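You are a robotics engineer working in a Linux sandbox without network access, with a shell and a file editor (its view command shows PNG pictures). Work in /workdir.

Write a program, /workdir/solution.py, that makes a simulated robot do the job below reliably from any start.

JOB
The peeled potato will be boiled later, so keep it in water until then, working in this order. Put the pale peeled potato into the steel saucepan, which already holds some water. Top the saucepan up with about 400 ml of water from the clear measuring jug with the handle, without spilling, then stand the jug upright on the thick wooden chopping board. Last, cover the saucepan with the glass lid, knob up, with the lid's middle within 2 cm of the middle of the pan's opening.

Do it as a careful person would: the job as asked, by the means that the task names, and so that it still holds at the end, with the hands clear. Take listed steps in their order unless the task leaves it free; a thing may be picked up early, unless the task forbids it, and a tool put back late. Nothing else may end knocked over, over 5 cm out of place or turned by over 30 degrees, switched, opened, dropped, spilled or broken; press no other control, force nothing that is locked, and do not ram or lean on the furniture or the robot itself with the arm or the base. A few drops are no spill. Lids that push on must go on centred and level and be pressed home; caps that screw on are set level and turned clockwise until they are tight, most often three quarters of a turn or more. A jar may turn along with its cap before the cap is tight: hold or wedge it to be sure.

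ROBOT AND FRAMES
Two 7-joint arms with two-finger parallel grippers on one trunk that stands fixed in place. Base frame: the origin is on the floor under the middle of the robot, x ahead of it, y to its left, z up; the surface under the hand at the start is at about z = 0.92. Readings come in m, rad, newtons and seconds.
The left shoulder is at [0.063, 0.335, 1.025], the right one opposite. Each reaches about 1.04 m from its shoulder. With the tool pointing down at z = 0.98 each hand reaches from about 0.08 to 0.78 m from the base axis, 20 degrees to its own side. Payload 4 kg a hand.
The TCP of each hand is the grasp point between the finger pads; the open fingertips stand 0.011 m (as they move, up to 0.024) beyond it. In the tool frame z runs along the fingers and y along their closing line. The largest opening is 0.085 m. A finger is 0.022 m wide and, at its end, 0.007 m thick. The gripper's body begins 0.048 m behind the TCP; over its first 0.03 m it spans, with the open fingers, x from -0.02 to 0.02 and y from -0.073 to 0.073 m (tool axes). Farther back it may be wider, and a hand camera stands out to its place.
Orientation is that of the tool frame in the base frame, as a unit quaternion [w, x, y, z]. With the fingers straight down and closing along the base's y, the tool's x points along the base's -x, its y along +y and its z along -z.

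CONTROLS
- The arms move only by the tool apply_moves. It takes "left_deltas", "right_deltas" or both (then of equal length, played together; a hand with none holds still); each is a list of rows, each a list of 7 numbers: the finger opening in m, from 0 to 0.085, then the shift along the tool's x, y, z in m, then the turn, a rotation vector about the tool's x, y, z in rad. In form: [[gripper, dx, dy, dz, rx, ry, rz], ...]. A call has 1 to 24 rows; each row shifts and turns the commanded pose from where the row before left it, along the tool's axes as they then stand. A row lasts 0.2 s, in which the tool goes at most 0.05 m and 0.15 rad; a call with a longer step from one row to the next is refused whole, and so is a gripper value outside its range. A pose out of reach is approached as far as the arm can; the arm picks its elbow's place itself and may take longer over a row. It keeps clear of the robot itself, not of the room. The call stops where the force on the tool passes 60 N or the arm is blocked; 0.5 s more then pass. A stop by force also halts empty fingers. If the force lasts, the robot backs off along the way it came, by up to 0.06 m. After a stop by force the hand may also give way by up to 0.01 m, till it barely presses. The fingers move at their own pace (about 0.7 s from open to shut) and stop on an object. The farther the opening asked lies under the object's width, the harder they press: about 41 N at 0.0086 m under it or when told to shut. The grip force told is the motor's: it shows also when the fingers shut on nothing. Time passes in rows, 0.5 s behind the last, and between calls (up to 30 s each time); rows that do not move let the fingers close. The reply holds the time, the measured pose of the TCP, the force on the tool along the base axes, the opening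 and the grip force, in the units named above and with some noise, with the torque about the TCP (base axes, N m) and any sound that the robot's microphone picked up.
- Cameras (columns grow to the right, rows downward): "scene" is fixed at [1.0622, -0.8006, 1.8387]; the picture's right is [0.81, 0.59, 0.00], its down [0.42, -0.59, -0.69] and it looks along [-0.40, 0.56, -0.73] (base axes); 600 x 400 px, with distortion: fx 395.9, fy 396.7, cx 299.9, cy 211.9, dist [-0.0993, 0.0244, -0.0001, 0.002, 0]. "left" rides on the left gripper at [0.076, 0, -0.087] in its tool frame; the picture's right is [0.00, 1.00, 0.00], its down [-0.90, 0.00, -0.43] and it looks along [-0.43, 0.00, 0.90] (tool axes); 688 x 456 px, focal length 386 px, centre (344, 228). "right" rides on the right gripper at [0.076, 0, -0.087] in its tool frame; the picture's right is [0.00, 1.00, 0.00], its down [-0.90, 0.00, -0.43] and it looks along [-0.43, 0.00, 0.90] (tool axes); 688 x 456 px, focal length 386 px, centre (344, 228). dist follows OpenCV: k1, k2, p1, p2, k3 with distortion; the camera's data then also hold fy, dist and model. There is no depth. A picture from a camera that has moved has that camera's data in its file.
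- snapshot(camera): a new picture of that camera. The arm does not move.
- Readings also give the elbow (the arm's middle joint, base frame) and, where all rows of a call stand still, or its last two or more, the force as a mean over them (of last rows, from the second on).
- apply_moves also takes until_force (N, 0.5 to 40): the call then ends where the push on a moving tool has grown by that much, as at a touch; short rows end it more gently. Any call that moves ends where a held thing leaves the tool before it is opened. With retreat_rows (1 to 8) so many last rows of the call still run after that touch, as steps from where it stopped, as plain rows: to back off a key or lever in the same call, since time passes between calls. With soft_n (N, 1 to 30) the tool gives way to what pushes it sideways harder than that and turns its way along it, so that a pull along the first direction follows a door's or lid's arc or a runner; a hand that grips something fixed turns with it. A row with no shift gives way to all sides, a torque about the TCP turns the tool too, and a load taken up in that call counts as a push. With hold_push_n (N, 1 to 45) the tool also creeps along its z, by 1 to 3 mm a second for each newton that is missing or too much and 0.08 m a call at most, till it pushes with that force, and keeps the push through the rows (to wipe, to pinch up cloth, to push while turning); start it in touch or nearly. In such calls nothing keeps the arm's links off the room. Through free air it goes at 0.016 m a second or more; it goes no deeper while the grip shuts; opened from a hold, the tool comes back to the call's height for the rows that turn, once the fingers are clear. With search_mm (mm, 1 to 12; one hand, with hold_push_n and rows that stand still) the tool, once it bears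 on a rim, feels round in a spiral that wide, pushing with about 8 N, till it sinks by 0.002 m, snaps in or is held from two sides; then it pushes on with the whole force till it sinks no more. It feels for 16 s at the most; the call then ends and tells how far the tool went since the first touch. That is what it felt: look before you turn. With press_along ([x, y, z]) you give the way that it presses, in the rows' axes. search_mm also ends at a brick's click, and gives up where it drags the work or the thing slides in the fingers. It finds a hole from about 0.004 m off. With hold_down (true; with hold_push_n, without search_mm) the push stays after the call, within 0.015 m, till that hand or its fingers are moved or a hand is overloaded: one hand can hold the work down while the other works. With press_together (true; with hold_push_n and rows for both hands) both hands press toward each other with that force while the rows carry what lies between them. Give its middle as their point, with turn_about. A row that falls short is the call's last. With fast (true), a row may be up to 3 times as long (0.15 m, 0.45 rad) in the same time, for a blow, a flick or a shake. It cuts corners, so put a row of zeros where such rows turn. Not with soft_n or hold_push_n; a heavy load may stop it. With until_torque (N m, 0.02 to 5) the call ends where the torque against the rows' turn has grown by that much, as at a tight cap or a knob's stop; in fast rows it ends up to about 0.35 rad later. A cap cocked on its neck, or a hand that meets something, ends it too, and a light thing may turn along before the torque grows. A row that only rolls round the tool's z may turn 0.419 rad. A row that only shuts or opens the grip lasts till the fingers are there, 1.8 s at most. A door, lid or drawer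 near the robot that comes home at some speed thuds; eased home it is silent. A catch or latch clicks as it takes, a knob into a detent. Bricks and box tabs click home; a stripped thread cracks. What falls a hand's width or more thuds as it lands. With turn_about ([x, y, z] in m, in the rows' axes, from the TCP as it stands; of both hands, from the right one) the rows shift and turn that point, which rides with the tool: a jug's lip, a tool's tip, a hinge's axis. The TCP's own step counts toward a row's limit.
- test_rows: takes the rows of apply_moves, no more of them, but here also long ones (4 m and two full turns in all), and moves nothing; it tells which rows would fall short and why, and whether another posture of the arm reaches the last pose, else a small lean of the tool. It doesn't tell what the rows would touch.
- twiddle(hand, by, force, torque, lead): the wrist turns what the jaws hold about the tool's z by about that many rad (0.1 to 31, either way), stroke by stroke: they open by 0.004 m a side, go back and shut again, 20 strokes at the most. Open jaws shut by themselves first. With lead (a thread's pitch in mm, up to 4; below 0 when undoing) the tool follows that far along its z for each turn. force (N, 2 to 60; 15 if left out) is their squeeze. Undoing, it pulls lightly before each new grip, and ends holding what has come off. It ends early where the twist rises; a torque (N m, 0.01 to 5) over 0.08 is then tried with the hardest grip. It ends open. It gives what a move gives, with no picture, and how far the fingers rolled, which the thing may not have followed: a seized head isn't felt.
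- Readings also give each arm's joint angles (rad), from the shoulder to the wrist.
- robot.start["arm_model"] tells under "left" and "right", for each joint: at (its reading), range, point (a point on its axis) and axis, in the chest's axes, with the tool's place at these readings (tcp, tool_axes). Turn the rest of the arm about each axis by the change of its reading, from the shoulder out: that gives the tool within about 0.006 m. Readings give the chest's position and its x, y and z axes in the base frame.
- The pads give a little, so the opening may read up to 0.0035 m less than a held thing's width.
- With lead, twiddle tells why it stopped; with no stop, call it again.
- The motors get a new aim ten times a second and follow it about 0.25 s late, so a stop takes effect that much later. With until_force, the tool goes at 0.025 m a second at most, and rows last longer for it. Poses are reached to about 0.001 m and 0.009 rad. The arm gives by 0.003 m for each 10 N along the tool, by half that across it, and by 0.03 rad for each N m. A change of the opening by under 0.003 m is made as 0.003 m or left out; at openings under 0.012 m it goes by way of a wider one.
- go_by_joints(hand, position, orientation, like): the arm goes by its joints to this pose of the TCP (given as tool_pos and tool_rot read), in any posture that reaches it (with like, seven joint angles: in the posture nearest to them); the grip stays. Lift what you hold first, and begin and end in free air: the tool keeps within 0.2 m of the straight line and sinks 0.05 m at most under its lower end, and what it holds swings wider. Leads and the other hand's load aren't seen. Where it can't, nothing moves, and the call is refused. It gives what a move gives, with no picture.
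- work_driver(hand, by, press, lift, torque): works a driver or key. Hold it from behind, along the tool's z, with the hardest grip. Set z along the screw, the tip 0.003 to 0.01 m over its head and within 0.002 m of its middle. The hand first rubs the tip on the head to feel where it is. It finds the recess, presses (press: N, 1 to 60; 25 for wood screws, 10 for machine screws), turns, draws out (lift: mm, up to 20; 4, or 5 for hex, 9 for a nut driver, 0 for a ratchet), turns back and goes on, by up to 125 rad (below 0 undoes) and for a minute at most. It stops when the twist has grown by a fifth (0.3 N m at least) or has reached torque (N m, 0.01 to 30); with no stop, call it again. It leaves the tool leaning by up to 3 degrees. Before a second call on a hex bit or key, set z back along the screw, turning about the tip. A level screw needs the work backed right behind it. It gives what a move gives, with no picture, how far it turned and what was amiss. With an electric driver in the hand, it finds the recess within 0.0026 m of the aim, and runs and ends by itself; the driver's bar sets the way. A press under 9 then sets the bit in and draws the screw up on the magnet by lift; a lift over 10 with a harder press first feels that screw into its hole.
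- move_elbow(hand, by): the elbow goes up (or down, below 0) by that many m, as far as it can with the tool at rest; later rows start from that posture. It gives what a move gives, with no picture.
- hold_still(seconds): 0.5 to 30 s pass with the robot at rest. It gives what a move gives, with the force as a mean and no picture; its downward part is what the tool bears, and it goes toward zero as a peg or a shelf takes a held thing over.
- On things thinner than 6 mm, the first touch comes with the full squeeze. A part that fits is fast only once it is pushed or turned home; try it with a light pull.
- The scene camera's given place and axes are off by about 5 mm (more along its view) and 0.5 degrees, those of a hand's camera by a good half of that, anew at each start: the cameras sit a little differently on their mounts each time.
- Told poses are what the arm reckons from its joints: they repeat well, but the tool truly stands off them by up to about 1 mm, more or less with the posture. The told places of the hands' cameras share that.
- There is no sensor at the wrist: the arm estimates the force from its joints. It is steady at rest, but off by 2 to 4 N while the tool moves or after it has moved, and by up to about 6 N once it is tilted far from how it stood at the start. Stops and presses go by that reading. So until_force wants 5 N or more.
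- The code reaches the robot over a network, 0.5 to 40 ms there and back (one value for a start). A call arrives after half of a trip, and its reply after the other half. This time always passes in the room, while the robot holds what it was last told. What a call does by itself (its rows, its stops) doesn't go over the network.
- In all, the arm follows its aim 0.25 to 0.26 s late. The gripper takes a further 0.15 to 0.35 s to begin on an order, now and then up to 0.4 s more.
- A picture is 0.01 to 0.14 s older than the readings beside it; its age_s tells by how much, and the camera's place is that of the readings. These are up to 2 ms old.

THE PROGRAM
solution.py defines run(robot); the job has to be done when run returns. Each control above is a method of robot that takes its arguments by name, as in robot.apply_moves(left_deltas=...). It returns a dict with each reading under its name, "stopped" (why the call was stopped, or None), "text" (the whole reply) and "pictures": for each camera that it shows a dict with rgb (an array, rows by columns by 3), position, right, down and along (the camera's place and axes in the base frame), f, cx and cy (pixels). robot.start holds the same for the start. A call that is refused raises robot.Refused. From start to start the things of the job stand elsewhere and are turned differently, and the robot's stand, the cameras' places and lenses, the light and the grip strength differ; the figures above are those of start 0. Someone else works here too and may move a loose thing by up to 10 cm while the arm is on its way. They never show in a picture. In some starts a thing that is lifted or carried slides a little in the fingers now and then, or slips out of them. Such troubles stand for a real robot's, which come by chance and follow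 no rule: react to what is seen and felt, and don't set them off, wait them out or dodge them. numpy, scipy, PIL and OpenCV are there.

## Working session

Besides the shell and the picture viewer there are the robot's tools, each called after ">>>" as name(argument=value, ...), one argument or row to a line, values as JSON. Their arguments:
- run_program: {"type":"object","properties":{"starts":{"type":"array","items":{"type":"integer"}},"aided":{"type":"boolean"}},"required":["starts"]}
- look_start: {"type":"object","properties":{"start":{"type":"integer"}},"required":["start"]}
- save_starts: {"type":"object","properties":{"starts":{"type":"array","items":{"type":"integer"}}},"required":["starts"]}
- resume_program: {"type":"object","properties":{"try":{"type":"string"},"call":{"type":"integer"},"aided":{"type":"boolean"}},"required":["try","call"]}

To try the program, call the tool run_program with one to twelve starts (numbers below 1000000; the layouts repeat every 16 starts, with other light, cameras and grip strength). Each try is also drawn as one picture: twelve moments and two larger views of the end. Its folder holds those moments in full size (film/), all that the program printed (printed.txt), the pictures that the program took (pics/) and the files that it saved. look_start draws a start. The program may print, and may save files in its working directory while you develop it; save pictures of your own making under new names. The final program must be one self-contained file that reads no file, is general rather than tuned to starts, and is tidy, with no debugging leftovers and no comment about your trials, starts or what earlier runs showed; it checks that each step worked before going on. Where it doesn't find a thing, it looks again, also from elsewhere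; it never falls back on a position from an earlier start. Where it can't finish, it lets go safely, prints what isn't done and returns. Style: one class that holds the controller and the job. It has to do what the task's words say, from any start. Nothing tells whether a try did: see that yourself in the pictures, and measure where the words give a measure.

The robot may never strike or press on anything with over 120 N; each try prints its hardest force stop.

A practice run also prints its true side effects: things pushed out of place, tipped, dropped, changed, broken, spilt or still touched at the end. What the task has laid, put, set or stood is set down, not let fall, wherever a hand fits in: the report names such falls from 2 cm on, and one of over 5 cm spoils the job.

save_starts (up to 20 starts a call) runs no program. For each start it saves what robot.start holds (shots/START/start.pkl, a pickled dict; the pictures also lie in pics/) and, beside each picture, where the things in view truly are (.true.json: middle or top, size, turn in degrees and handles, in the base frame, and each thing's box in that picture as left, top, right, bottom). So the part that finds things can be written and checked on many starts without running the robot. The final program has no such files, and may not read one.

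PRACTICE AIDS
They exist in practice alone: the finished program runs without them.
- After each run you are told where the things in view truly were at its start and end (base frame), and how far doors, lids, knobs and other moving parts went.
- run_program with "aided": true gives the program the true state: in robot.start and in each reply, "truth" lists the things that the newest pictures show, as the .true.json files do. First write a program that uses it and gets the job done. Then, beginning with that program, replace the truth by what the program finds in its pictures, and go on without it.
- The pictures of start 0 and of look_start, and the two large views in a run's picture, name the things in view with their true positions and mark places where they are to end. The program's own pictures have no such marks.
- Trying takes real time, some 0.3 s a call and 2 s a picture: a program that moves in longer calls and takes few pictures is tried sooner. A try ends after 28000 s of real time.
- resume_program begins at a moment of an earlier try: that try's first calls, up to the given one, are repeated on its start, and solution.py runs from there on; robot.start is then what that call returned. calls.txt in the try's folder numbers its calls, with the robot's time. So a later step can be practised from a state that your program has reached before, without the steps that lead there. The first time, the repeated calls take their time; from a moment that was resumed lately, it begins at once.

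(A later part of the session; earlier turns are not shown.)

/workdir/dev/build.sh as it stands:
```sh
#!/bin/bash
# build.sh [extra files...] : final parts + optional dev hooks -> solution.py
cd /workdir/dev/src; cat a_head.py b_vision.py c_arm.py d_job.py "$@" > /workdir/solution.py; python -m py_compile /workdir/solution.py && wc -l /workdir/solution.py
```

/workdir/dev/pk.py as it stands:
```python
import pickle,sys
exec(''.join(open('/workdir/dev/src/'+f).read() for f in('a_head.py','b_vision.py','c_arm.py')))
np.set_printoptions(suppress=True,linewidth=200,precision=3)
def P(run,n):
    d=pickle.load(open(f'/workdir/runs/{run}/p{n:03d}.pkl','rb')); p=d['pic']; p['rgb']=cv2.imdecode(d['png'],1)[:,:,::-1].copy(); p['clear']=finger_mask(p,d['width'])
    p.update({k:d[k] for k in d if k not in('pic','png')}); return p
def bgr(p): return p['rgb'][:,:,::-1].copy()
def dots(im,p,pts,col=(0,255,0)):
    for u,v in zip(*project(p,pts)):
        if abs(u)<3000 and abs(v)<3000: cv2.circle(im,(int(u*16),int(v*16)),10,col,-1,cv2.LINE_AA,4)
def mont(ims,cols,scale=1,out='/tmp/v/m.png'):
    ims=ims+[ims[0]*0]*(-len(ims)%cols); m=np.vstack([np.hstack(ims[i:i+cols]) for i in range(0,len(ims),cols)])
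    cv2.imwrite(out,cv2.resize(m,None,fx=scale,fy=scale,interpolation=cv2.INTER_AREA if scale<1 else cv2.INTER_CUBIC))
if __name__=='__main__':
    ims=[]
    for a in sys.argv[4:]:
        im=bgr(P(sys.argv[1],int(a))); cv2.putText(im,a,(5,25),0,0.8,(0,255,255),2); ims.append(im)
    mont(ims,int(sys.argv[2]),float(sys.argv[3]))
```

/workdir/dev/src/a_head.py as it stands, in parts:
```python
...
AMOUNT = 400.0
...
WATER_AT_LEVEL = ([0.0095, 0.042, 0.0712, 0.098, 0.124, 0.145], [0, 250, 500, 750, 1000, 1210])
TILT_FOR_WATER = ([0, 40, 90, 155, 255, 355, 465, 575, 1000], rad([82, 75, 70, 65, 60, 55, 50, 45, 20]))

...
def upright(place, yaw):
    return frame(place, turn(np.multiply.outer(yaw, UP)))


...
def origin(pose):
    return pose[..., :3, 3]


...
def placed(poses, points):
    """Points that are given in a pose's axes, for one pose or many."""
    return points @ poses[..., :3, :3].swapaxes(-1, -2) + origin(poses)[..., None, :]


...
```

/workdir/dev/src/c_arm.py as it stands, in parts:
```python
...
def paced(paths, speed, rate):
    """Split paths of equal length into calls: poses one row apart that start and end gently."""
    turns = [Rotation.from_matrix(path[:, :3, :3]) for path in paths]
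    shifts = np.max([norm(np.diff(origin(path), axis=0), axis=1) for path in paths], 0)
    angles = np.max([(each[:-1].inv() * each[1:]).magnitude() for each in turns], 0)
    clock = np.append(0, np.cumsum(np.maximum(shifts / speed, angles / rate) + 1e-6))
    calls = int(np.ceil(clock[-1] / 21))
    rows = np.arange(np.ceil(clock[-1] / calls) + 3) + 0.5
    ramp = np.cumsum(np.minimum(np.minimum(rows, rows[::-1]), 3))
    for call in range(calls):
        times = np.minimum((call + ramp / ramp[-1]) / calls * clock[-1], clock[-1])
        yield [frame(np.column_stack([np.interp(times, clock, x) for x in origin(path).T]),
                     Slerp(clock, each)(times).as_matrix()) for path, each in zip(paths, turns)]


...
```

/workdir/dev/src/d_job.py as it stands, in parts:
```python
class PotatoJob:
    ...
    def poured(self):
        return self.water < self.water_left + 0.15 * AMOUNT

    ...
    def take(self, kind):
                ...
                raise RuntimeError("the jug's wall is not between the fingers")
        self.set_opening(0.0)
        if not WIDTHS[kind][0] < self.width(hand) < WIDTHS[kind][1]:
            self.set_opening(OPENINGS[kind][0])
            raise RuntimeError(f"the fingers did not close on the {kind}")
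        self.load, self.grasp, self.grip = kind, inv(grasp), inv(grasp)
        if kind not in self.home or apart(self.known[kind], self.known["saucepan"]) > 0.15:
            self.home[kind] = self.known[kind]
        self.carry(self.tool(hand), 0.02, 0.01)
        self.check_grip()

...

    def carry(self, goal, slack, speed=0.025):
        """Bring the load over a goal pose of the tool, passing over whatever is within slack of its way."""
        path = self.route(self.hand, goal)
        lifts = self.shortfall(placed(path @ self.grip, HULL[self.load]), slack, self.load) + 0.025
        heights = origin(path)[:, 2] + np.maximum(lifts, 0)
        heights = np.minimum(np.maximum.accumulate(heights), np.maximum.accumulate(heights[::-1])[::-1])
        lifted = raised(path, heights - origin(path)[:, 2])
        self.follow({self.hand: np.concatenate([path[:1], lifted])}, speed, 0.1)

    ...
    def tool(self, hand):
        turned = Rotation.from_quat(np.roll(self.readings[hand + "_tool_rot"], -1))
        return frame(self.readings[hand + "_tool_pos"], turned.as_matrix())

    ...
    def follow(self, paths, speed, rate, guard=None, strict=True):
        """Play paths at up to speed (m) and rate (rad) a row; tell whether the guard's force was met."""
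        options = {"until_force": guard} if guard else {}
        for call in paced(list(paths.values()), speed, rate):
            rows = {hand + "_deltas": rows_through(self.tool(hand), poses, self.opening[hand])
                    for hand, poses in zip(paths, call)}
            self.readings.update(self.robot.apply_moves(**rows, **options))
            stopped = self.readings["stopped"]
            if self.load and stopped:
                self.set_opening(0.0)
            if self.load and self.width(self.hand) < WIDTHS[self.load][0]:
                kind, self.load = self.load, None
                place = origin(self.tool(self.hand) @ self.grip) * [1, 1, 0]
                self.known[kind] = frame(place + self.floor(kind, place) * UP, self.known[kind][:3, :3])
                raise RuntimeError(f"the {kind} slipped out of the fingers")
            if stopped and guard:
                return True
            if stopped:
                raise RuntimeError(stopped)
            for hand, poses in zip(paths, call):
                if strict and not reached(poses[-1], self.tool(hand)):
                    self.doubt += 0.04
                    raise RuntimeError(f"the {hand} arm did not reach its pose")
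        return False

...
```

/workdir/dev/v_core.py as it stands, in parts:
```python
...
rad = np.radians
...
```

```bash
cd /workdir/runs; grep -A14 -m1 "grip jug" 015_start1/log.txt | cut -c1-250; echo; grep -A12 -m1 "grip jug" 014_start1/log.txt | cut -c1-250;  sed -n 20,34p 015_start1/calls.txt | cut -c1-200; cat 015_start1/printed.txt
```

```text
  68.7 p014 grip jug True score 0.39 slide [-2.5, 0.0, 1.3] rot [-0.0, 0.4, -2.1] [0.4079, -0.3139, 1.0403] yaw -36.5 tilt 0.6 | true [0.4076, -0.3141] foot 1.039 yaw -38.0 tilt 1 w 0.0032
  82.3    move right [0.306, -0.39, 1.157] miss 0.0006 0.008 room 0.40/0.12 q [0.04, -0.2, 0.23, 1.68, 0.03, 1.59, 2.01] w 0.0032 
  82.3 p015 grip jug True score 0.42 slide [-2.4, 0.0, 3.7] rot [-0.0, 1.2, -1.0] [0.3607, -0.3761, 1.039] yaw -130.8 tilt 0.6 | true [0.3607, -0.3772] foot 1.041 yaw -132.0 tilt 1 w 0.0032
  88.0    move right [0.425, -0.421, 1.129] miss 0.0004 0.008 room 0.36/0.36 q [0.28, 0.09, 0.03, 1.68, 0.62, 1.46, 2.26] w 0.0032 
  88.0 p016 grip jug True score 0.44 slide [-2.0, 0.0, 1.6] rot [-0.0, 0.5, -1.6] [0.4607, -0.4548, 1.0106] yaw -86.1 tilt 38.4 | true [0.4565, -0.4065] foot 0.966 yaw -88.0 tilt 39 w 0.0032
  91.9    move right [0.43, -0.412, 1.129] miss 0.0008 0.006 room 0.43/0.35 q [0.36, 0.15, -0.02, 1.72, 0.77, 1.52, 2.11] w 0.0032 
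  91.9 p017 grip jug True score 0.42 slide [-3.4, 0.0, 4.5] rot [-0.0, 1.1, -2.0] [0.4671, -0.4666, 1.0164] yaw -84.5 tilt 47.8 | true [0.461, -0.4055] foot 0.965 yaw -86.0 tilt 49 w 0.0032
  94.8    move right [0.427, -0.405, 1.135] miss 0.0009 0.004 room 0.43/0.43 q [0.41, 0.17, -0.04, 1.74, 0.83, 1.56, 2.02] w 0.0032 
  94.8 p018 grip jug True score 0.43 slide [-3.1, 0.0, 4.2] rot [-0.0, 1.2, -1.9] [0.4668, -0.4683, 1.0275] yaw -85.3 tilt 52.4 | true [0.4605, -0.4035] foot 0.972 yaw -88.0 tilt 53 w 0.0032
  97.4    move right [0.428, -0.4, 1.136] miss 0.0008 0.004 room 0.40/0.40 q [0.45, 0.19, -0.05, 1.76, 0.87, 1.6, 1.97] w 0.0032 
  97.4 p019 grip jug True score 0.42 slide [-2.3, 0.0, 3.6] rot [-0.0, 0.6, -1.2] [0.4689, -0.4692, 1.034] yaw -85.2 tilt 56.5 | true [0.4612, -0.4005] foot 0.975 yaw -87.0 tilt 57 w 0.0032
 100.1    move right [0.427, -0.395, 1.139] miss 0.0004 0.006 room 0.35/0.35 q [0.48, 0.23, -0.06, 1.76, 0.9, 1.65, 1.93] w 0.0032 
 100.1 p020 grip jug True score 0.42 slide [-2.8, 0.0, 2.6] rot [-0.0, 0.6, -2.0] [0.4671, -0.4704, 1.0416] yaw -84.5 tilt 60.1 | true [0.4602, -0.3985] foot 0.98 yaw -87.0 tilt 61 w 0.0032
 102.0    move right [0.427, -0.396, 1.138] miss 0.0005 0.006 room 0.36/0.35 q [0.48, 0.23, -0.06, 1.76, 0.91, 1.64, 1.92] w 0.0032 
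 112.8    move right [0.306, -0.389, 1.154] miss 0.0003 0.005 room 0.41/0.36 q [0.02, -0.21, 0.22, 1.69, 0.02, 1.58, 2.01] w 0.0032 

  39.6 p010 grip jug True score 0.37 slide [-1.2, 0.0, 6.7] rot [0.0, 0.8, 0.1] [0.403, -0.2747, 1.0352] yaw -40.5 tilt 0.9 | true [0.4031, -0.2745] foot 1.037 yaw -41.0 tilt 1 w 0.0032
  53.9    move right [0.329, -0.414, 1.163] miss 0.0002 0.007 room 0.30/0.05 q [0.04, -0.14, 0.31, 1.61, 0.01, 1.6, 2.3] w 0.0032 
  53.9 p011 grip jug True score 0.49 slide [-1.3, 0.0, 10.4] rot [-0.0, 0.9, -0.9] [0.3802, -0.3904, 1.0382] yaw -119.2 tilt 0.4 | true [0.3792, -0.3904] foot 1.037 yaw -120.0 tilt 1 w 0.0032
  59.2    move right [0.451, -0.42, 1.135] miss 0.0003 0.011 room 0.27/0.27 q [0.29, 0.08, 0.08, 1.67, 0.61, 1.36, 2.44] w 0.0032 
  59.2 p012 grip jug True score 0.42 slide [-1.7, 0.0, 11.2] rot [-0.0, 0.8, -0.9] [0.4933, -0.4517, 1.0079] yaw -77.1 tilt 37.7 | true [0.4812, -0.4048] foot 0.964 yaw -79.0 tilt 38 w 0.0032
  63.6    move right [0.453, -0.408, 1.137] miss 0.0009 0.008 room 0.36/0.27 q [0.39, 0.11, 0.01, 1.74, 0.8, 1.41, 2.25] w 0.0032 
  63.6 p013 grip jug True score 0.43 slide [-1.9, 0.0, 11.2] rot [-0.0, 1.1, -1.3] [0.4993, -0.4603, 1.019] yaw -74.6 tilt 48.1 | true [0.4847, -0.4029] foot 0.967 yaw -77.0 tilt 49 w 0.0032
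  66.8    move right [0.45, -0.398, 1.14] miss 0.0014 0.004 room 0.43/0.36 q [0.46, 0.14, -0.02, 1.8, 0.91, 1.47, 2.1] w 0.0032 
  66.8 p014 grip jug True score 0.42 slide [-1.9, 0.0, 9.9] rot [-0.0, 0.7, -1.7] [0.5016, -0.4615, 1.031] yaw -74.3 tilt 55.0 | true [0.484, -0.3978] foot 0.972 yaw -78.0 tilt 56 w 0.0032
  70.1    move right [0.448, -0.39, 1.143] miss 0.0004 0.005 room 0.45/0.43 q [0.52, 0.18, -0.05, 1.83, 0.99, 1.54, 1.98] w 0.0032 
  70.1 p015 grip jug True score 0.45 slide [-1.9, 0.0, 11.4] rot [-0.0, 0.7, -1.1] [0.5037, -0.4662, 1.0439] yaw -75.6 tilt 61.6 | true [0.4842, -0.3958] foot 0.98 yaw -79.0 tilt 62 w 0.0032
  73.4    move right [0.444, -0.378, 1.15] miss 0.0005 0.008 room 0.37/0.37 q [0.58, 0.24, -0.07, 1.86, 1.06, 1.63, 1.89] w 0.0032 
  73.4 p016 grip jug True score 0.51 slide [-2.3, 0.0, 11.7] rot [-0.0, 0.8, -1.5] [0.503, -0.4664, 1.0623] yaw -74.8 tilt 69.0 | true [0.4825, -0.3897] foot 0.995 yaw -80.0 tilt 69 w 0.0032
20 35.5 s apply_moves
21 39.3 s apply_moves
22 41.0 s apply_moves
23 46.3 s apply_moves
24 48.6 s apply_moves
25 48.7 s snapshot
26 52.1 s apply_moves
27 55.5 s apply_moves
28 55.5 s snapshot
29 57.1 s apply_moves
30 57.2 s snapshot
31 58.8 s apply_moves
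32 63.1 s apply_moves
33 63.2 s snapshot
34 65.0 s apply_moves
water 503; the jug slipped out of the fingers
water 276; aim left 253
```

View /workdir/runs/015_start1/film.png

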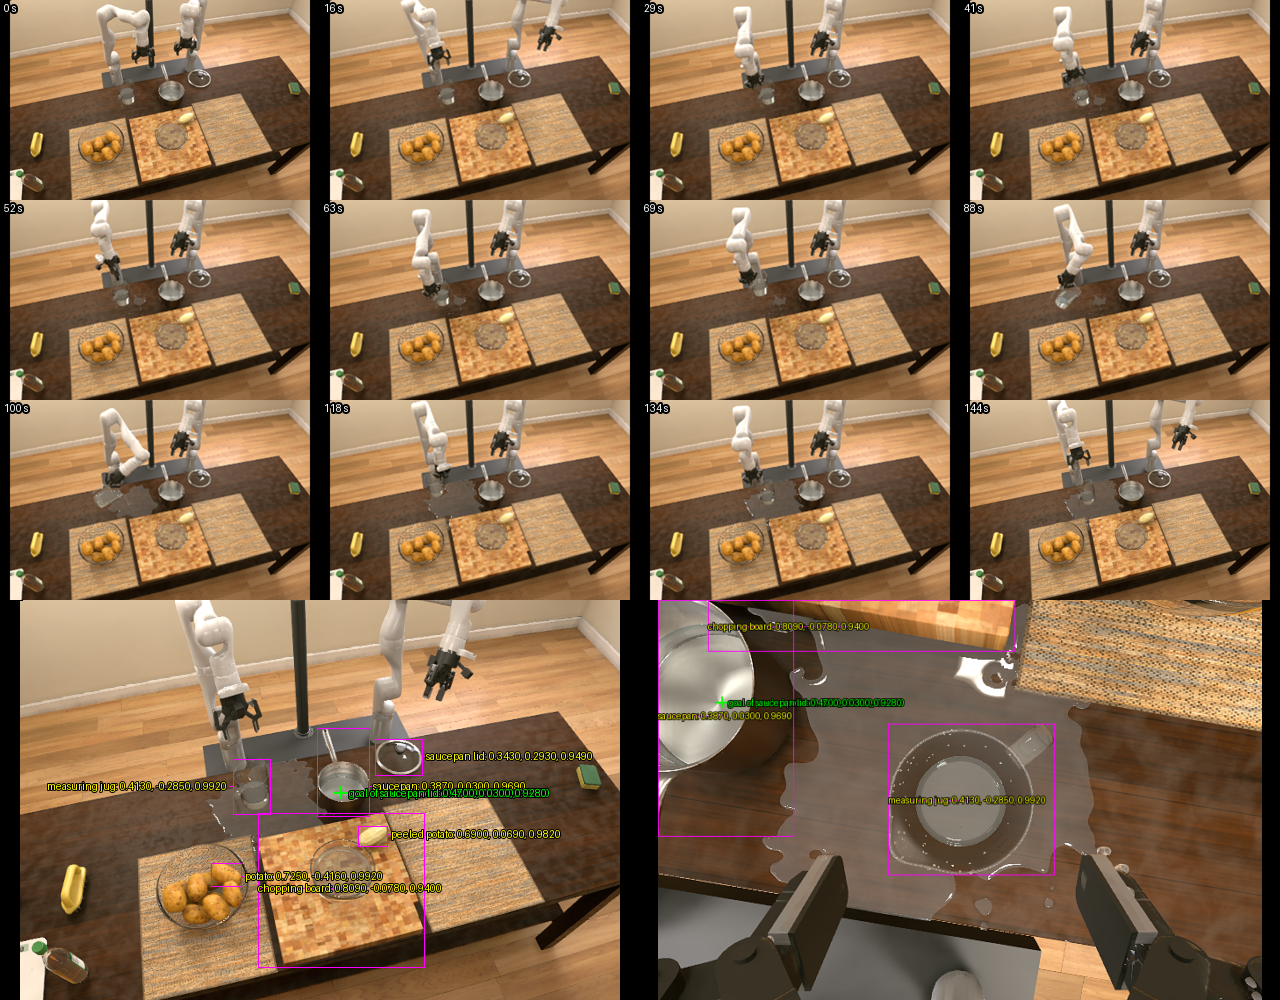

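```bash
cd /workdir/dev/src; python - <<'EOF'
def edit(f,*pairs):
    s=open(f).read()
    for a,b in pairs:
        assert s.count(a)==1,(a,s.count(a)); s=s.replace(a,b)
    open(f,'w').write(s)
edit('a_head.py',("([0, 40, 90, 155, 255, 355, 465, 575, 1000], rad([82, 75, 70, 65, 60, 55, 50, 45, 20]))","([0, 50, 102, 145, 197, 290, 388, 500, 610, 1000], rad([88, 78, 72, 69, 65, 60, 55, 50, 45, 20]))"))
edit('c_arm.py',("norm(np.diff(origin(path), axis=0), axis=1) for","norm(np.diff(origin(path), axis=0) / speed, axis=1) for"),("np.maximum(shifts / speed, angles / rate)","np.maximum(shifts, angles / rate)"))
edit('d_job.py',("def carry(self, goal, slack, speed=0.025):","def carry(self, goal, slack):"),("lifted])}, speed, 0.1)","lifted])}, (0.025, 0.025, 0.004), 0.1)"),("self.carry(self.tool(hand), 0.02, 0.01)","self.carry(self.tool(hand), 0.02)"),
 ("at up to speed (m) and rate (rad) a row;","at up to speed (m, also per axis) and rate (rad) a row;"),("0.15 * AMOUNT","0.12 * AMOUNT"))
EOF
cat > /workdir/dev/ed.py <<'EOF'
def edit(f,*pairs):
    f='/workdir/dev/src/'+f; s=open(f).read()
    for a,b in pairs:
        assert s.count(a)==1,(a,s.count(a)); s=s.replace(a,b)
    open(f,'w').write(s)
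EOF
../build.sh e_dev.py
```

```text
1062 /workdir/solution.py
```

>>> run_program(
  starts=[1,5,6,7,8,9,10,11,12,13,14,15],
  aided=true,
)

```text
start 1: the program ran to its end; ended at 222 s after 122 calls; force stops 0; side effects: none; picture: runs/016_start1/film.png
truly, at the start (base frame, m): peeled potato middle [0.69, 0.069, 0.982], turned -71.0 degrees; saucepan middle [0.387, 0.03, 0.969], turned 180.0 degrees; measuring jug middle [0.413, -0.283, 0.992], turned -39.0 degrees; chopping board middle [0.809, -0.078, 0.94], turned -90.0 degrees; saucepan lid middle [0.343, 0.293, 0.949], turned -46.0 degrees
truly, at the end (base frame, m): saucepan middle [0.387, 0.03, 0.969], turned 180.0 degrees; measuring jug middle [0.657, -0.23, 1.032], turned -122.0 degrees; chopping board middle [0.809, -0.078, 0.94], turned -90.0 degrees; saucepan lid middle [0.469, 0.031, 1.036], turned -77.0 degrees
water 507; water 77; Done.

start 5: the program ran to its end; ended at 237 s after 137 calls; force stops 0; side effects: none; picture: runs/016_start5/film.png
truly, at the start (base frame, m): peeled potato middle [0.64, 0.019, 0.982], turned -71.0 degrees; saucepan middle [0.337, -0.02, 0.969], turned 180.0 degrees; measuring jug middle [0.379, -0.238, 0.992], turned -94.0 degrees; chopping board middle [0.759, -0.128, 0.94], turned -90.0 degrees; saucepan lid middle [0.386, 0.33, 0.949], turned 92.0 degrees
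truly, at the end (base frame, m): saucepan middle [0.337, -0.02, 0.969], turned 180.0 degrees; measuring jug middle [0.609, -0.277, 1.032], turned -142.0 degrees; chopping board middle [0.759, -0.128, 0.94], turned -90.0 degrees; saucepan lid middle [0.419, -0.019, 1.036], turned 32.0 degrees
water 531; water 62; Trouble (cover the saucepan): the lid is not seen where it was
Done.

start 6: the program ran to its end; ended at 208 s after 119 calls; force stops 0; side effects: none; picture: runs/016_start6/film.png
truly, at the start (base frame, m): peeled potato middle [0.74, -0.031, 0.982], turned -71.0 degrees; saucepan middle [0.437, -0.07, 0.969], turned 180.0 degrees; measuring jug middle [0.42, -0.323, 0.992], turned -84.0 degrees; chopping board middle [0.859, -0.178, 0.94], turned -90.0 degrees; saucepan lid middle [0.454, 0.32, 0.949], turned 159.0 degrees
truly, at the end (base frame, m): saucepan middle [0.437, -0.07, 0.969], turned 180.0 degrees; measuring jug middle [0.716, -0.333, 1.032], turned -101.0 degrees; chopping board middle [0.859, -0.178, 0.94], turned -90.0 degrees; saucepan lid middle [0.519, -0.071, 1.036], turned 122.0 degrees
water 545; water 100; Done.

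start 7: the program ran to its end; ended at 227 s after 122 calls; force stops 0; side effects: none; picture: runs/016_start7/film.png
truly, at the start (base frame, m): peeled potato middle [0.64, 0.069, 0.982], turned -71.0 degrees; saucepan middle [0.327, 0.091, 0.969], turned 122.0 degrees; measuring jug middle [0.362, -0.348, 0.992], turned -11.0 degrees; chopping board middle [0.759, -0.078, 0.94], turned -90.0 degrees; saucepan lid middle [0.327, 0.531, 0.949], turned 102.0 degrees
truly, at the end (base frame, m): saucepan middle [0.327, 0.091, 0.969], turned 122.0 degrees; measuring jug middle [0.611, -0.241, 1.032], turned -121.0 degrees; chopping board middle [0.759, -0.078, 0.94], turned -90.0 degrees; saucepan lid middle [0.373, 0.021, 1.035], turned 19.0 degrees; potato middle [0.675, -0.416, 0.992], turned -134.0 degrees
water 468; water 23; Done.

start 8: the program ran to its end; ended at 243 s after 139 calls; force stops 0; side effects: none; picture: runs/016_start8/film.png
truly, at the start (base frame, m): peeled potato middle [0.69, 0.019, 0.982], turned -71.0 degrees; saucepan middle [0.35, 0.025, 0.969], turned 97.0 degrees; measuring jug middle [0.439, -0.432, 0.992], turned 140.0 degrees; chopping board middle [0.809, -0.128, 0.94], turned -90.0 degrees; saucepan lid middle [0.368, 0.499, 0.949], turned 160.0 degrees
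truly, at the end (base frame, m): saucepan middle [0.35, 0.025, 0.969], turned 97.0 degrees; measuring jug middle [0.654, -0.278, 1.032], turned -142.0 degrees; chopping board middle [0.809, -0.128, 0.94], turned -90.0 degrees; saucepan lid middle [0.361, -0.056, 1.036], turned 73.0 degrees
water 481; water 42; Trouble (cover the saucepan): the lid is not seen where it was
Done.

start 9: the program ran to its end; ended at 238 s after 135 calls; force stops 0; side effects: none; picture: runs/016_start9/film.png
truly, at the start (base frame, m): peeled potato middle [0.69, 0.019, 0.982], turned -71.0 degrees; saucepan middle [0.387, -0.02, 0.969], turned 180.0 degrees; measuring jug middle [0.431, -0.437, 0.992], turned -14.0 degrees; chopping board middle [0.809, -0.128, 0.94], turned -90.0 degrees; saucepan lid middle [0.36, 0.336, 0.949], turned 161.0 degrees
truly, at the end (base frame, m): saucepan middle [0.387, -0.02, 0.969], turned 180.0 degrees; measuring jug middle [0.66, -0.28, 1.032], turned -121.0 degrees; chopping board middle [0.809, -0.128, 0.94], turned -90.0 degrees; saucepan lid middle [0.471, -0.02, 1.036], turned 110.0 degrees
water 477; water 19; Trouble (cover the saucepan): the lid is not seen where it was
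Done.

start 10: the program ran to its end; ended at 222 s after 120 calls; force stops 0; side effects: none; picture: runs/016_start10/film.png
truly, at the start (base frame, m): peeled potato middle [0.69, 0.019, 0.982], turned -71.0 degrees; saucepan middle [0.387, -0.02, 0.969], turned 180.0 degrees; measuring jug middle [0.398, -0.413, 0.992], turned -48.0 degrees; chopping board middle [0.809, -0.128, 0.94], turned -90.0 degrees; saucepan lid middle [0.38, 0.262, 0.949], turned 116.0 degrees
truly, at the end (base frame, m): saucepan middle [0.387, -0.02, 0.969], turned 180.0 degrees; measuring jug middle [0.659, -0.288, 1.032], turned -122.0 degrees; chopping board middle [0.809, -0.128, 0.94], turned -90.0 degrees; saucepan lid middle [0.471, -0.019, 1.036], turned 88.0 degrees
water 535; water 96; Done.

start 11: the program ran to its end; ended at 294 s after 177 calls; force stops 0; side effects: none; picture: runs/016_start11/film.png
truly, at the start (base frame, m): peeled potato middle [0.64, 0.019, 0.982], turned -71.0 degrees; saucepan middle [0.337, -0.02, 0.969], turned 180.0 degrees; measuring jug middle [0.325, -0.266, 0.992], turned 124.0 degrees; chopping board middle [0.759, -0.128, 0.94], turned -90.0 degrees; saucepan lid middle [0.356, 0.22, 0.949], turned -75.0 degrees
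truly, at the end (base frame, m): saucepan middle [0.337, -0.02, 0.969], turned 180.0 degrees; measuring jug middle [0.611, -0.294, 1.032], turned -120.0 degrees; chopping board middle [0.759, -0.128, 0.94], turned -90.0 degrees; saucepan lid middle [0.419, -0.02, 1.036], turned -116.0 degrees
water 477; water 35; Trouble (cover the saucepan): the lid slipped out of the fingers
Trouble (cover the saucepan): the lid is not seen where it was
Trouble (cover the saucepan): the lid slipped out of the fingers
Done.

start 12: the program ran to its end; ended at 234 s after 135 calls; force stops 0; side effects: none; picture: runs/016_start12/film.png
truly, at the start (base frame, m): peeled potato middle [0.64, 0.019, 0.982], turned -71.0 degrees; saucepan middle [0.337, -0.02, 0.969], turned 180.0 degrees; measuring jug middle [0.392, -0.393, 0.992], turned -93.0 degrees; chopping board middle [0.759, -0.128, 0.94], turned -90.0 degrees; saucepan lid middle [0.371, 0.362, 0.949], turned 92.0 degrees
truly, at the end (base frame, m): saucepan middle [0.337, -0.02, 0.969], turned 180.0 degrees; measuring jug middle [0.609, -0.285, 1.032], turned -120.0 degrees; chopping board middle [0.759, -0.128, 0.94], turned -90.0 degrees; saucepan lid middle [0.42, -0.019, 1.036], turned 27.0 degrees
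water 498; water 46; Trouble (cover the saucepan): the lid is not seen where it was
Done.

start 13: the program ran to its end; ended at 219 s after 122 calls; force stops 0; side effects: none; picture: runs/016_start13/film.png
truly, at the start (base frame, m): peeled potato middle [0.69, 0.019, 0.982], turned -71.0 degrees; saucepan middle [0.401, -0.137, 0.969], turned -96.0 degrees; measuring jug middle [0.322, -0.442, 0.992], turned 95.0 degrees; chopping board middle [0.809, -0.128, 0.94], turned -90.0 degrees; saucepan lid middle [0.369, 0.454, 0.949], turned -165.0 degrees
truly, at the end (base frame, m): saucepan middle [0.401, -0.137, 0.969], turned -96.0 degrees; measuring jug middle [0.653, -0.278, 1.032], turned -142.0 degrees; chopping board middle [0.809, -0.128, 0.94], turned -90.0 degrees; saucepan lid middle [0.41, -0.054, 1.035], turned 126.0 degrees
water 577; water 146; Done.

start 14: the program ran to its end; ended at 132 s after 70 calls; force stops 0; side effects: none; picture: runs/016_start14/film.png
truly, at the start (base frame, m): peeled potato middle [0.74, 0.019, 0.982], turned -71.0 degrees; saucepan middle [0.437, -0.02, 0.969], turned 180.0 degrees; measuring jug middle [0.402, -0.206, 0.992], turned -168.0 degrees; chopping board middle [0.859, -0.128, 0.94], turned -90.0 degrees; saucepan lid middle [0.377, 0.472, 0.949], turned 95.0 degrees
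truly, at the end (base frame, m): peeled potato middle [0.74, 0.019, 0.982], turned -71.0 degrees; saucepan middle [0.437, -0.02, 0.969], turned 180.0 degrees; measuring jug middle [0.402, -0.206, 0.992], turned -168.0 degrees; chopping board middle [0.859, -0.128, 0.94], turned -90.0 degrees; saucepan lid middle [0.377, 0.472, 0.949], turned 95.0 degrees
Trouble (put the potato into the saucepan): the potato is not seen where it was
Trouble (put the potato into the saucepan): the potato is not seen where it was
Trouble (put the potato into the saucepan): the potato is not seen where it was
Trouble (put the potato into the saucepan): the potato is not seen where it was
Trouble (put the potato into the saucepan): the potato is not seen where it was
Trouble (put the potato into the saucepan): the potato is not seen where it was
Not done: put the potato into the saucepan; pour the water and stand the jug on the board; cover the saucepan

start 15: the program ran to its end; ended at 210 s after 119 calls; force stops 0; side effects: none; picture: runs/016_start15/film.png
truly, at the start (base frame, m): peeled potato middle [0.69, 0.019, 0.982], turned -71.0 degrees; saucepan middle [0.387, -0.02, 0.969], turned 180.0 degrees; measuring jug middle [0.379, -0.239, 0.992], turned -82.0 degrees; chopping board middle [0.81, -0.128, 0.94], turned -90.0 degrees; saucepan lid middle [0.344, 0.329, 0.949], turned 1.0 degrees
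truly, at the end (base frame, m): saucepan middle [0.387, -0.02, 0.969], turned -180.0 degrees; measuring jug middle [0.655, -0.279, 1.032], turned -120.0 degrees; chopping board middle [0.81, -0.128, 0.94], turned -90.0 degrees; saucepan lid middle [0.47, -0.021, 1.036], turned -37.0 degrees
water 481; water 46; Done.
```

```bash
cd /workdir/runs; grep -E "spot potato|RECOVER" 016_start14/log.txt | head -14 | cut -c1-200; for k in 5 8 9 11 12; do echo == $k; grep -B1 -A1 -E "RECOVER Run" 016_start$k/log.txt | cut -c1-220; done; grep -E "grip lid" 016_start11/log.txt | cut -c1-220; grep WATER 016_start*/log.txt | cut -c1-110
```

```text
   9.4 p004 spot potato None score 0.93/0.13 [0.7392, 0.0167, 0.96] yaw 107.3 tilt 0.0 | true [0.74, 0.019] foot 0.949 yaw -71.0 tilt 25
  19.9 p006 spot potato 0.14 score 0.93/0.30 [0.7362, 0.0152, 0.96] yaw 107.3 tilt 0.0 | true [0.74, 0.019] foot 0.949 yaw -71.0 tilt 25
  24.6 p007 spot potato 0.12 score 0.96/0.00 [0.7492, 0.0118, 0.96] yaw 108.6 tilt 0.0 | true [0.74, 0.019] foot 0.949 yaw -71.0 tilt 25
  24.6 RECOVER RuntimeError('the potato is not seen where it was')
  39.0 p009 spot potato 0.14 score 0.91/0.29 [0.7361, 0.0148, 0.96] yaw 107.3 tilt 0.0 | true [0.74, 0.019] foot 0.949 yaw -71.0 tilt 25
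  43.6 p010 spot potato 0.12 score 0.96/0.00 [0.749, 0.0116, 0.96] yaw 108.8 tilt 0.0 | true [0.74, 0.019] foot 0.949 yaw -71.0 tilt 25
  43.6 RECOVER RuntimeError('the potato is not seen where it was')
  55.6 p012 spot potato 0.14 score 0.91/0.33 [0.7362, 0.0147, 0.96] yaw 107.2 tilt 0.0 | true [0.74, 0.019] foot 0.949 yaw -71.0 tilt 25
  60.2 p013 spot potato 0.12 score 0.96/0.00 [0.7491, 0.0116, 0.96] yaw 108.7 tilt 0.0 | true [0.74, 0.019] foot 0.949 yaw -71.0 tilt 25
  60.2 RECOVER RuntimeError('the potato is not seen where it was')
  75.2 p015 spot potato 0.14 score 0.91/0.31 [0.7358, 0.015, 0.96] yaw 107.5 tilt 0.0 | true [0.74, 0.019] foot 0.949 yaw -71.0 tilt 25
  79.9 p016 spot potato 0.12 score 0.96/0.00 [0.7491, 0.0117, 0.96] yaw 108.6 tilt 0.0 | true [0.74, 0.019] foot 0.949 yaw -71.0 tilt 25
  79.9 RECOVER RuntimeError('the potato is not seen where it was')
  92.2 p018 spot potato 0.14 score 0.88/0.28 [0.7363, 0.0146, 0.96] yaw 106.9 tilt 0.0 | true [0.74, 0.019] foot 0.949 yaw -71.0 tilt 25
== 5
 180.7 p040 spot lid 0.12 score 0.74/0.16 [0.3724, 0.4116, 0.92] yaw 0.0 tilt 0.0 | true [0.37, 0.419] foot 0.92 yaw 92.0 tilt 0
 180.7 RECOVER RuntimeError('the lid is not seen where it was')
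 183.4    move left [0.349, 0.331, 1.148] miss 0.0012 0.002 room 0.59/0.59 q [-0.1, -0.21, -0.06, 1.73, -0.03, 1.41, 0.06] w 0.0851 
== 8
 176.1 p040 spot lid 0.12 score 0.76/0.16 [0.3999, 0.5554, 0.92] yaw 0.0 tilt 0.0 | true [0.402, 0.561] foot 0.92 yaw 160.0 tilt 0
 176.1 RECOVER RuntimeError('the lid is not seen where it was')
 178.7    move left [0.334, 0.48, 1.146] miss 0.0005 0.002 room 0.61/0.61 q [0.94, -0.43, 0.89, 1.72, 0.44, 1.51, -0.55] w 0.0853 
== 9
 181.9 p040 spot lid 0.12 score 0.71/0.18 [0.3947, 0.3902, 0.92] yaw 0.0 tilt 0.0 | true [0.401, 0.398] foot 0.92 yaw 161.0 tilt 0
 181.9 RECOVER RuntimeError('the lid is not seen where it was')
 184.5    move left [0.32, 0.336, 1.147] miss 0.0008 0.002 room 0.57/0.57 q [0.04, -0.29, 0.05, 1.79, 0.01, 1.43, -0.0] w 0.0853 
== 11
 190.1    move left [0.353, 0.222, 1.072] miss 0.2509 0.413 room 0.69/0.69 q [0.07, -0.14, -0.22, 1.92, -0.05, 1.15, 0.09] w 0.0 
 190.1 RECOVER RuntimeError('the lid slipped out of the fingers')
 192.0    move left [0.338, 0.228, 1.148] miss 0.0004 0.003 room 0.59/0.59 q [0.07, -0.2, -0.2, 1.72, -0.06, 1.41, 0.11] w 0.0 
--
 207.7 p047 spot lid 0.12 score 0.79/0.16 [0.3351, 0.2906, 0.92] yaw 0.0 tilt 0.0 | true [0.334, 0.294] foot 0.92 yaw -81.0 tilt 0
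 207.7 RECOVER RuntimeError('the lid is not seen where it was')
 210.3    move left [0.32, 0.235, 1.148] miss 0.0006 0.003 room 0.58/0.58 q [0.09, -0.24, -0.18, 1.76, -0.07, 1.42, 0.11] w 0.0852 
--
 238.7    move left [0.339, 0.27, 1.043] miss 0.3046 0.583 room 0.69/0.69 q [0.02, -0.19, -0.15, 2.05, -0.04, 1.06, 0.05] w 0.0 
 238.7 RECOVER RuntimeError('the lid slipped out of the fingers')
 241.1    move left [0.317, 0.274, 1.148] miss 0.0007 0.000 room 0.57/0.57 q [0.02, -0.28, -0.12, 1.78, -0.05, 1.43, 0.06] w 0.0 
== 12
 174.3 p040 spot lid 0.12 score 0.82/0.14 [0.3666, 0.4228, 0.92] yaw 0.0 tilt 0.0 | true [0.366, 0.424] foot 0.92 yaw 91.0 tilt 0
 174.3 RECOVER RuntimeError('the lid is not seen where it was')
 177.0    move left [0.333, 0.358, 1.147] miss 0.0010 0.003 room 0.58/0.58 q [0.85, -0.36, 0.59, 1.78, 0.27, 1.47, -0.36] w 0.0852 
 185.3 p042 grip lid True score 0.72 slide [1.0, -0.3, 0.5] rot [0.0, -0.1, -0.0] [0.3556, 0.2212, 0.9452] yaw 0.2 tilt 0.5 | true [0.356, 0.221] foot 0.945 yaw -75.0 tilt 0 w 0.0408
 235.3 p055 grip lid True score 0.76 slide [0.9, 0.3, 1.2] rot [0.4, -0.4, 0.0] [0.3342, 0.2943, 0.9439] yaw 0.2 tilt 0.4 | true [0.334, 0.294] foot 0.944 yaw -81.0 tilt 0 w 0.0408
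 265.0 p062 grip lid True score 0.74 slide [0.7, 0.2, 0.4] rot [0.2, -0.1, -0.0] [0.3413, 0.2723, 0.9449] yaw -0.3 tilt 0.4 | true [0.341, 0.272] foot 0.945 yaw -84.0 tilt 0 w 0.0408
 275.1 p064 grip lid True score 0.62 slide [1.0, 0.1, 0.5] rot [0.1, -0.3, 0.0] [0.4195, -0.0205, 1.0492] yaw -32.0 tilt 0.3 | true [0.419, -0.02] foot 1.049 yaw -116.0 tilt 0 w 0.0408
016_start1/log.txt:  71.3 WATER 507.46268656716467 107.46268656716467 level 0.07200000000000005
016_start1/log.txt: 175.0 WATER 76.92307692307698 107.46268656716467 level 0.01950000000000001
016_start10/log.txt:  72.5 WATER 535.4477611940304 135.44776119403036 level 0.07500000000000005
016_start10/log.txt: 172.1 WATER 96.15384615384623 135.44776119403036 level 0.022000000000000013
016_start11/log.txt:  70.6 WATER 476.88356164383606 76.88356164383606 level 0.06850000000000006
016_start11/log.txt: 165.0 WATER 34.615384615384635 76.88356164383606 level 0.014000000000000002
016_start12/log.txt:  70.5 WATER 498.2876712328772 98.28767123287719 level 0.07100000000000006
016_start12/log.txt: 162.3 WATER 46.15384615384618 98.28767123287719 level 0.015500000000000003
016_start13/log.txt:  73.1 WATER 577.4253731343289 177.42537313432888 level 0.07950000000000006
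016_start13/log.txt: 165.8 WATER 146.15384615384627 177.42537313432888 level 0.02850000000000002
016_start15/log.txt:  71.0 WATER 481.1643835616443 81.16438356164429 level 0.06900000000000006
016_start15/log.txt: 161.7 WATER 46.15384615384618 81.16438356164429 level 0.015500000000000003
016_start5/log.txt:  74.2 WATER 530.7835820895527 130.78358208955274 level 0.07450000000000005
016_start5/log.txt: 168.9 WATER 61.53846153846158 130.78358208955274 level 0.01750000000000001
016_start6/log.txt:  66.3 WATER 544.7761194029856 144.77611940298561 level 0.07600000000000005
016_start6/log.txt: 160.3 WATER 100.00000000000007 144.77611940298561 level 0.022500000000000013
016_start7/log.txt:  75.5 WATER 468.3219178082196 68.32191780821961 level 0.06750000000000006
016_start7/log.txt: 176.5 WATER 23.076923076923084 68.32191780821961 level 0.0125
016_start8/log.txt:  75.9 WATER 481.1643835616443 81.16438356164429 level 0.06900000000000006
016_start8/log.txt: 164.2 WATER 42.307692307692335 81.16438356164429 level 0.015000000000000003
016_start9/log.txt:  73.4 WATER 476.88356164383606 76.88356164383606 level 0.06850000000000006
016_start9/log.txt: 170.1 WATER 19.230769230769234 76.88356164383606 level 0.012
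```

```bash
cd /workdir/runs; for k in 1 5 6 7 8 9 10 11 12 13 15; do echo -n "$k left $(grep -m1 WATER 016_start$k/log.txt | awk '{printf "%.0f",$4}') "; grep "grip jug" 016_start$k/log.txt | sed -E 's/.*score ([0-9.]+) slide \[[^,]*, [^,]*, ([^]]*)\].* tilt ([0-9.]+) \|.*tilt ([0-9]+).*/\1 s\2 t\3\/\4/' | tr '\n' '|'; echo; done; cd ..; python - <<'EOF'
import sys; sys.path.insert(0,'dev')
from pk import *
ims=[]
for run,n in [('016_start14',6),('016_start14',7),('016_start6',6),('016_start6',7),('016_start6',8),('016_start6',9)]:
    p=P(run,n); im=bgr(p); t=p['truth']['peeled potato']
    T=upright(t['centre'],rad(t['yaw'])); a=np.linspace(0,6.28,60)
    dots(im,p,placed(T,np.column_stack([0.054*np.cos(a),0.027*np.sin(a),0*a]))); ims.append(im); print(origin(p['pose']),p['pose'][:3,2])
mont(ims,3,0.9)
EOF
```

```text
1 left 107 0.38 s-1.3 t0.3/1|0.42 s8.8 t0.7/0|0.39 s8.5 t39.5/40|0.35 s6.0 t49.9/50|0.34 s7.6 t56.8/57|0.35 s7.5 t64.4/65|0.36 s6.3 t71.6/72|0.48 s19.9 t1.8/1|0.41 s15.4 t0.4/1|
5 left 131 0.41 s2.5 t2.0/1|0.40 s2.0 t0.5/2|0.41 s-0.2 t38.5/40|0.38 s-0.7 t48.9/50|0.36 s2.5 t55.3/57|0.39 s3.8 t62.4/64|0.37 s0.3 t70.4/71|0.41 s4.5 t0.6/1|0.37 s3.8 t0.3/1|
6 left 145 0.46 s0.8 t0.6/1|0.43 s1.2 t0.2/0|0.45 s2.3 t35.8/37|0.37 s2.6 t47.5/49|0.38 s2.5 t54.6/56|0.38 s-1.0 t59.8/59|0.34 s-0.3 t68.7/69|0.46 s-0.9 t0.8/0|0.40 s0.3 t0.2/1|
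7 left 68 0.42 s0.4 t0.5/1|0.41 s9.6 t1.7/1|0.38 s9.1 t41.6/42|0.39 s9.3 t50.0/50|0.33 s6.8 t60.3/59|0.29 s9.5 t67.2/67|0.28 s9.4 t75.9/75|0.36 s10.5 t0.6/1|0.34 s7.7 t1.0/1|
8 left 81 0.36 s1.9 t0.8/1|0.36 s3.4 t0.3/1|0.37 s0.4 t41.0/41|0.41 s-1.1 t51.1/51|0.31 s0.4 t58.8/59|0.37 s0.4 t65.9/66|0.23 s0.4 t74.6/75|0.41 s1.2 t0.2/0|0.34 s0.9 t0.5/0|
9 left 77 0.42 s1.3 t0.8/1|0.43 s-0.4 t0.6/1|0.38 s2.1 t40.7/42|0.32 s3.3 t50.9/52|0.38 s0.8 t59.1/60|0.36 s2.0 t66.7/67|0.31 s3.8 t74.7/76|0.40 s1.5 t0.3/1|0.34 s1.9 t0.4/1|
10 left 135 0.44 s5.4 t1.4/1|0.40 s1.5 t0.4/2|0.38 s3.1 t38.2/39|0.31 s5.0 t48.1/49|0.28 s4.0 t55.5/56|0.33 s1.7 t62.5/63|0.36 s4.5 t69.7/71|0.43 s3.9 t0.2/1|0.33 s2.9 t0.7/1|
11 left 77 0.41 s0.8 t0.9/1|0.50 s14.3 t0.4/1|0.31 s15.6 t40.6/41|0.33 s17.7 t50.8/51|0.38 s17.8 t59.0/59|0.35 s17.0 t66.7/66|0.30 s21.0 t74.8/75|0.55 s18.5 t0.2/0|0.32 s16.7 t0.6/0|
12 left 98 0.49 s0.2 t0.9/1|0.44 s3.9 t0.6/1|0.34 s2.0 t40.5/41|0.31 s2.8 t49.9/51|0.41 s1.9 t57.4/58|0.37 s3.0 t64.6/66|0.35 s2.6 t72.9/74|0.50 s4.0 t0.5/1|0.39 s1.0 t1.0/1|
13 left 177 0.44 s1.0 t0.8/1|0.38 s1.1 t0.3/1|0.40 s0.8 t36.4/37|0.40 s-0.4 t46.5/47|0.34 s1.2 t53.4/54|0.34 s0.7 t60.2/61|0.39 s0.5 t66.2/67|0.42 s0.1 t0.2/1|0.32 s-1.0 t0.4/1|
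15 left 81 0.44 s1.9 t0.9/1|0.39 s2.0 t0.4/1|0.41 s3.0 t38.9/39|0.37 s3.7 t50.9/50|0.33 s2.6 t58.9/58|0.33 s4.0 t66.4/66|0.29 s4.2 t74.5/74|0.44 s7.3 t0.7/1|0.32 s8.0 t0.4/1|
[0.713 0.031 1.294] [ 0.08  -0.036 -0.996]
[0.642 0.122 1.158] [ 0.429 -0.57  -0.701]
[ 0.712 -0.045  1.303] [ 0.083  0.038 -0.996]
[0.632 0.004 1.19 ] [ 0.491 -0.25  -0.834]
[0.659 0.014 1.131] [ 0.486 -0.25  -0.837]
[0.677 0.025 1.08 ] [ 0.494 -0.254 -0.832]
```

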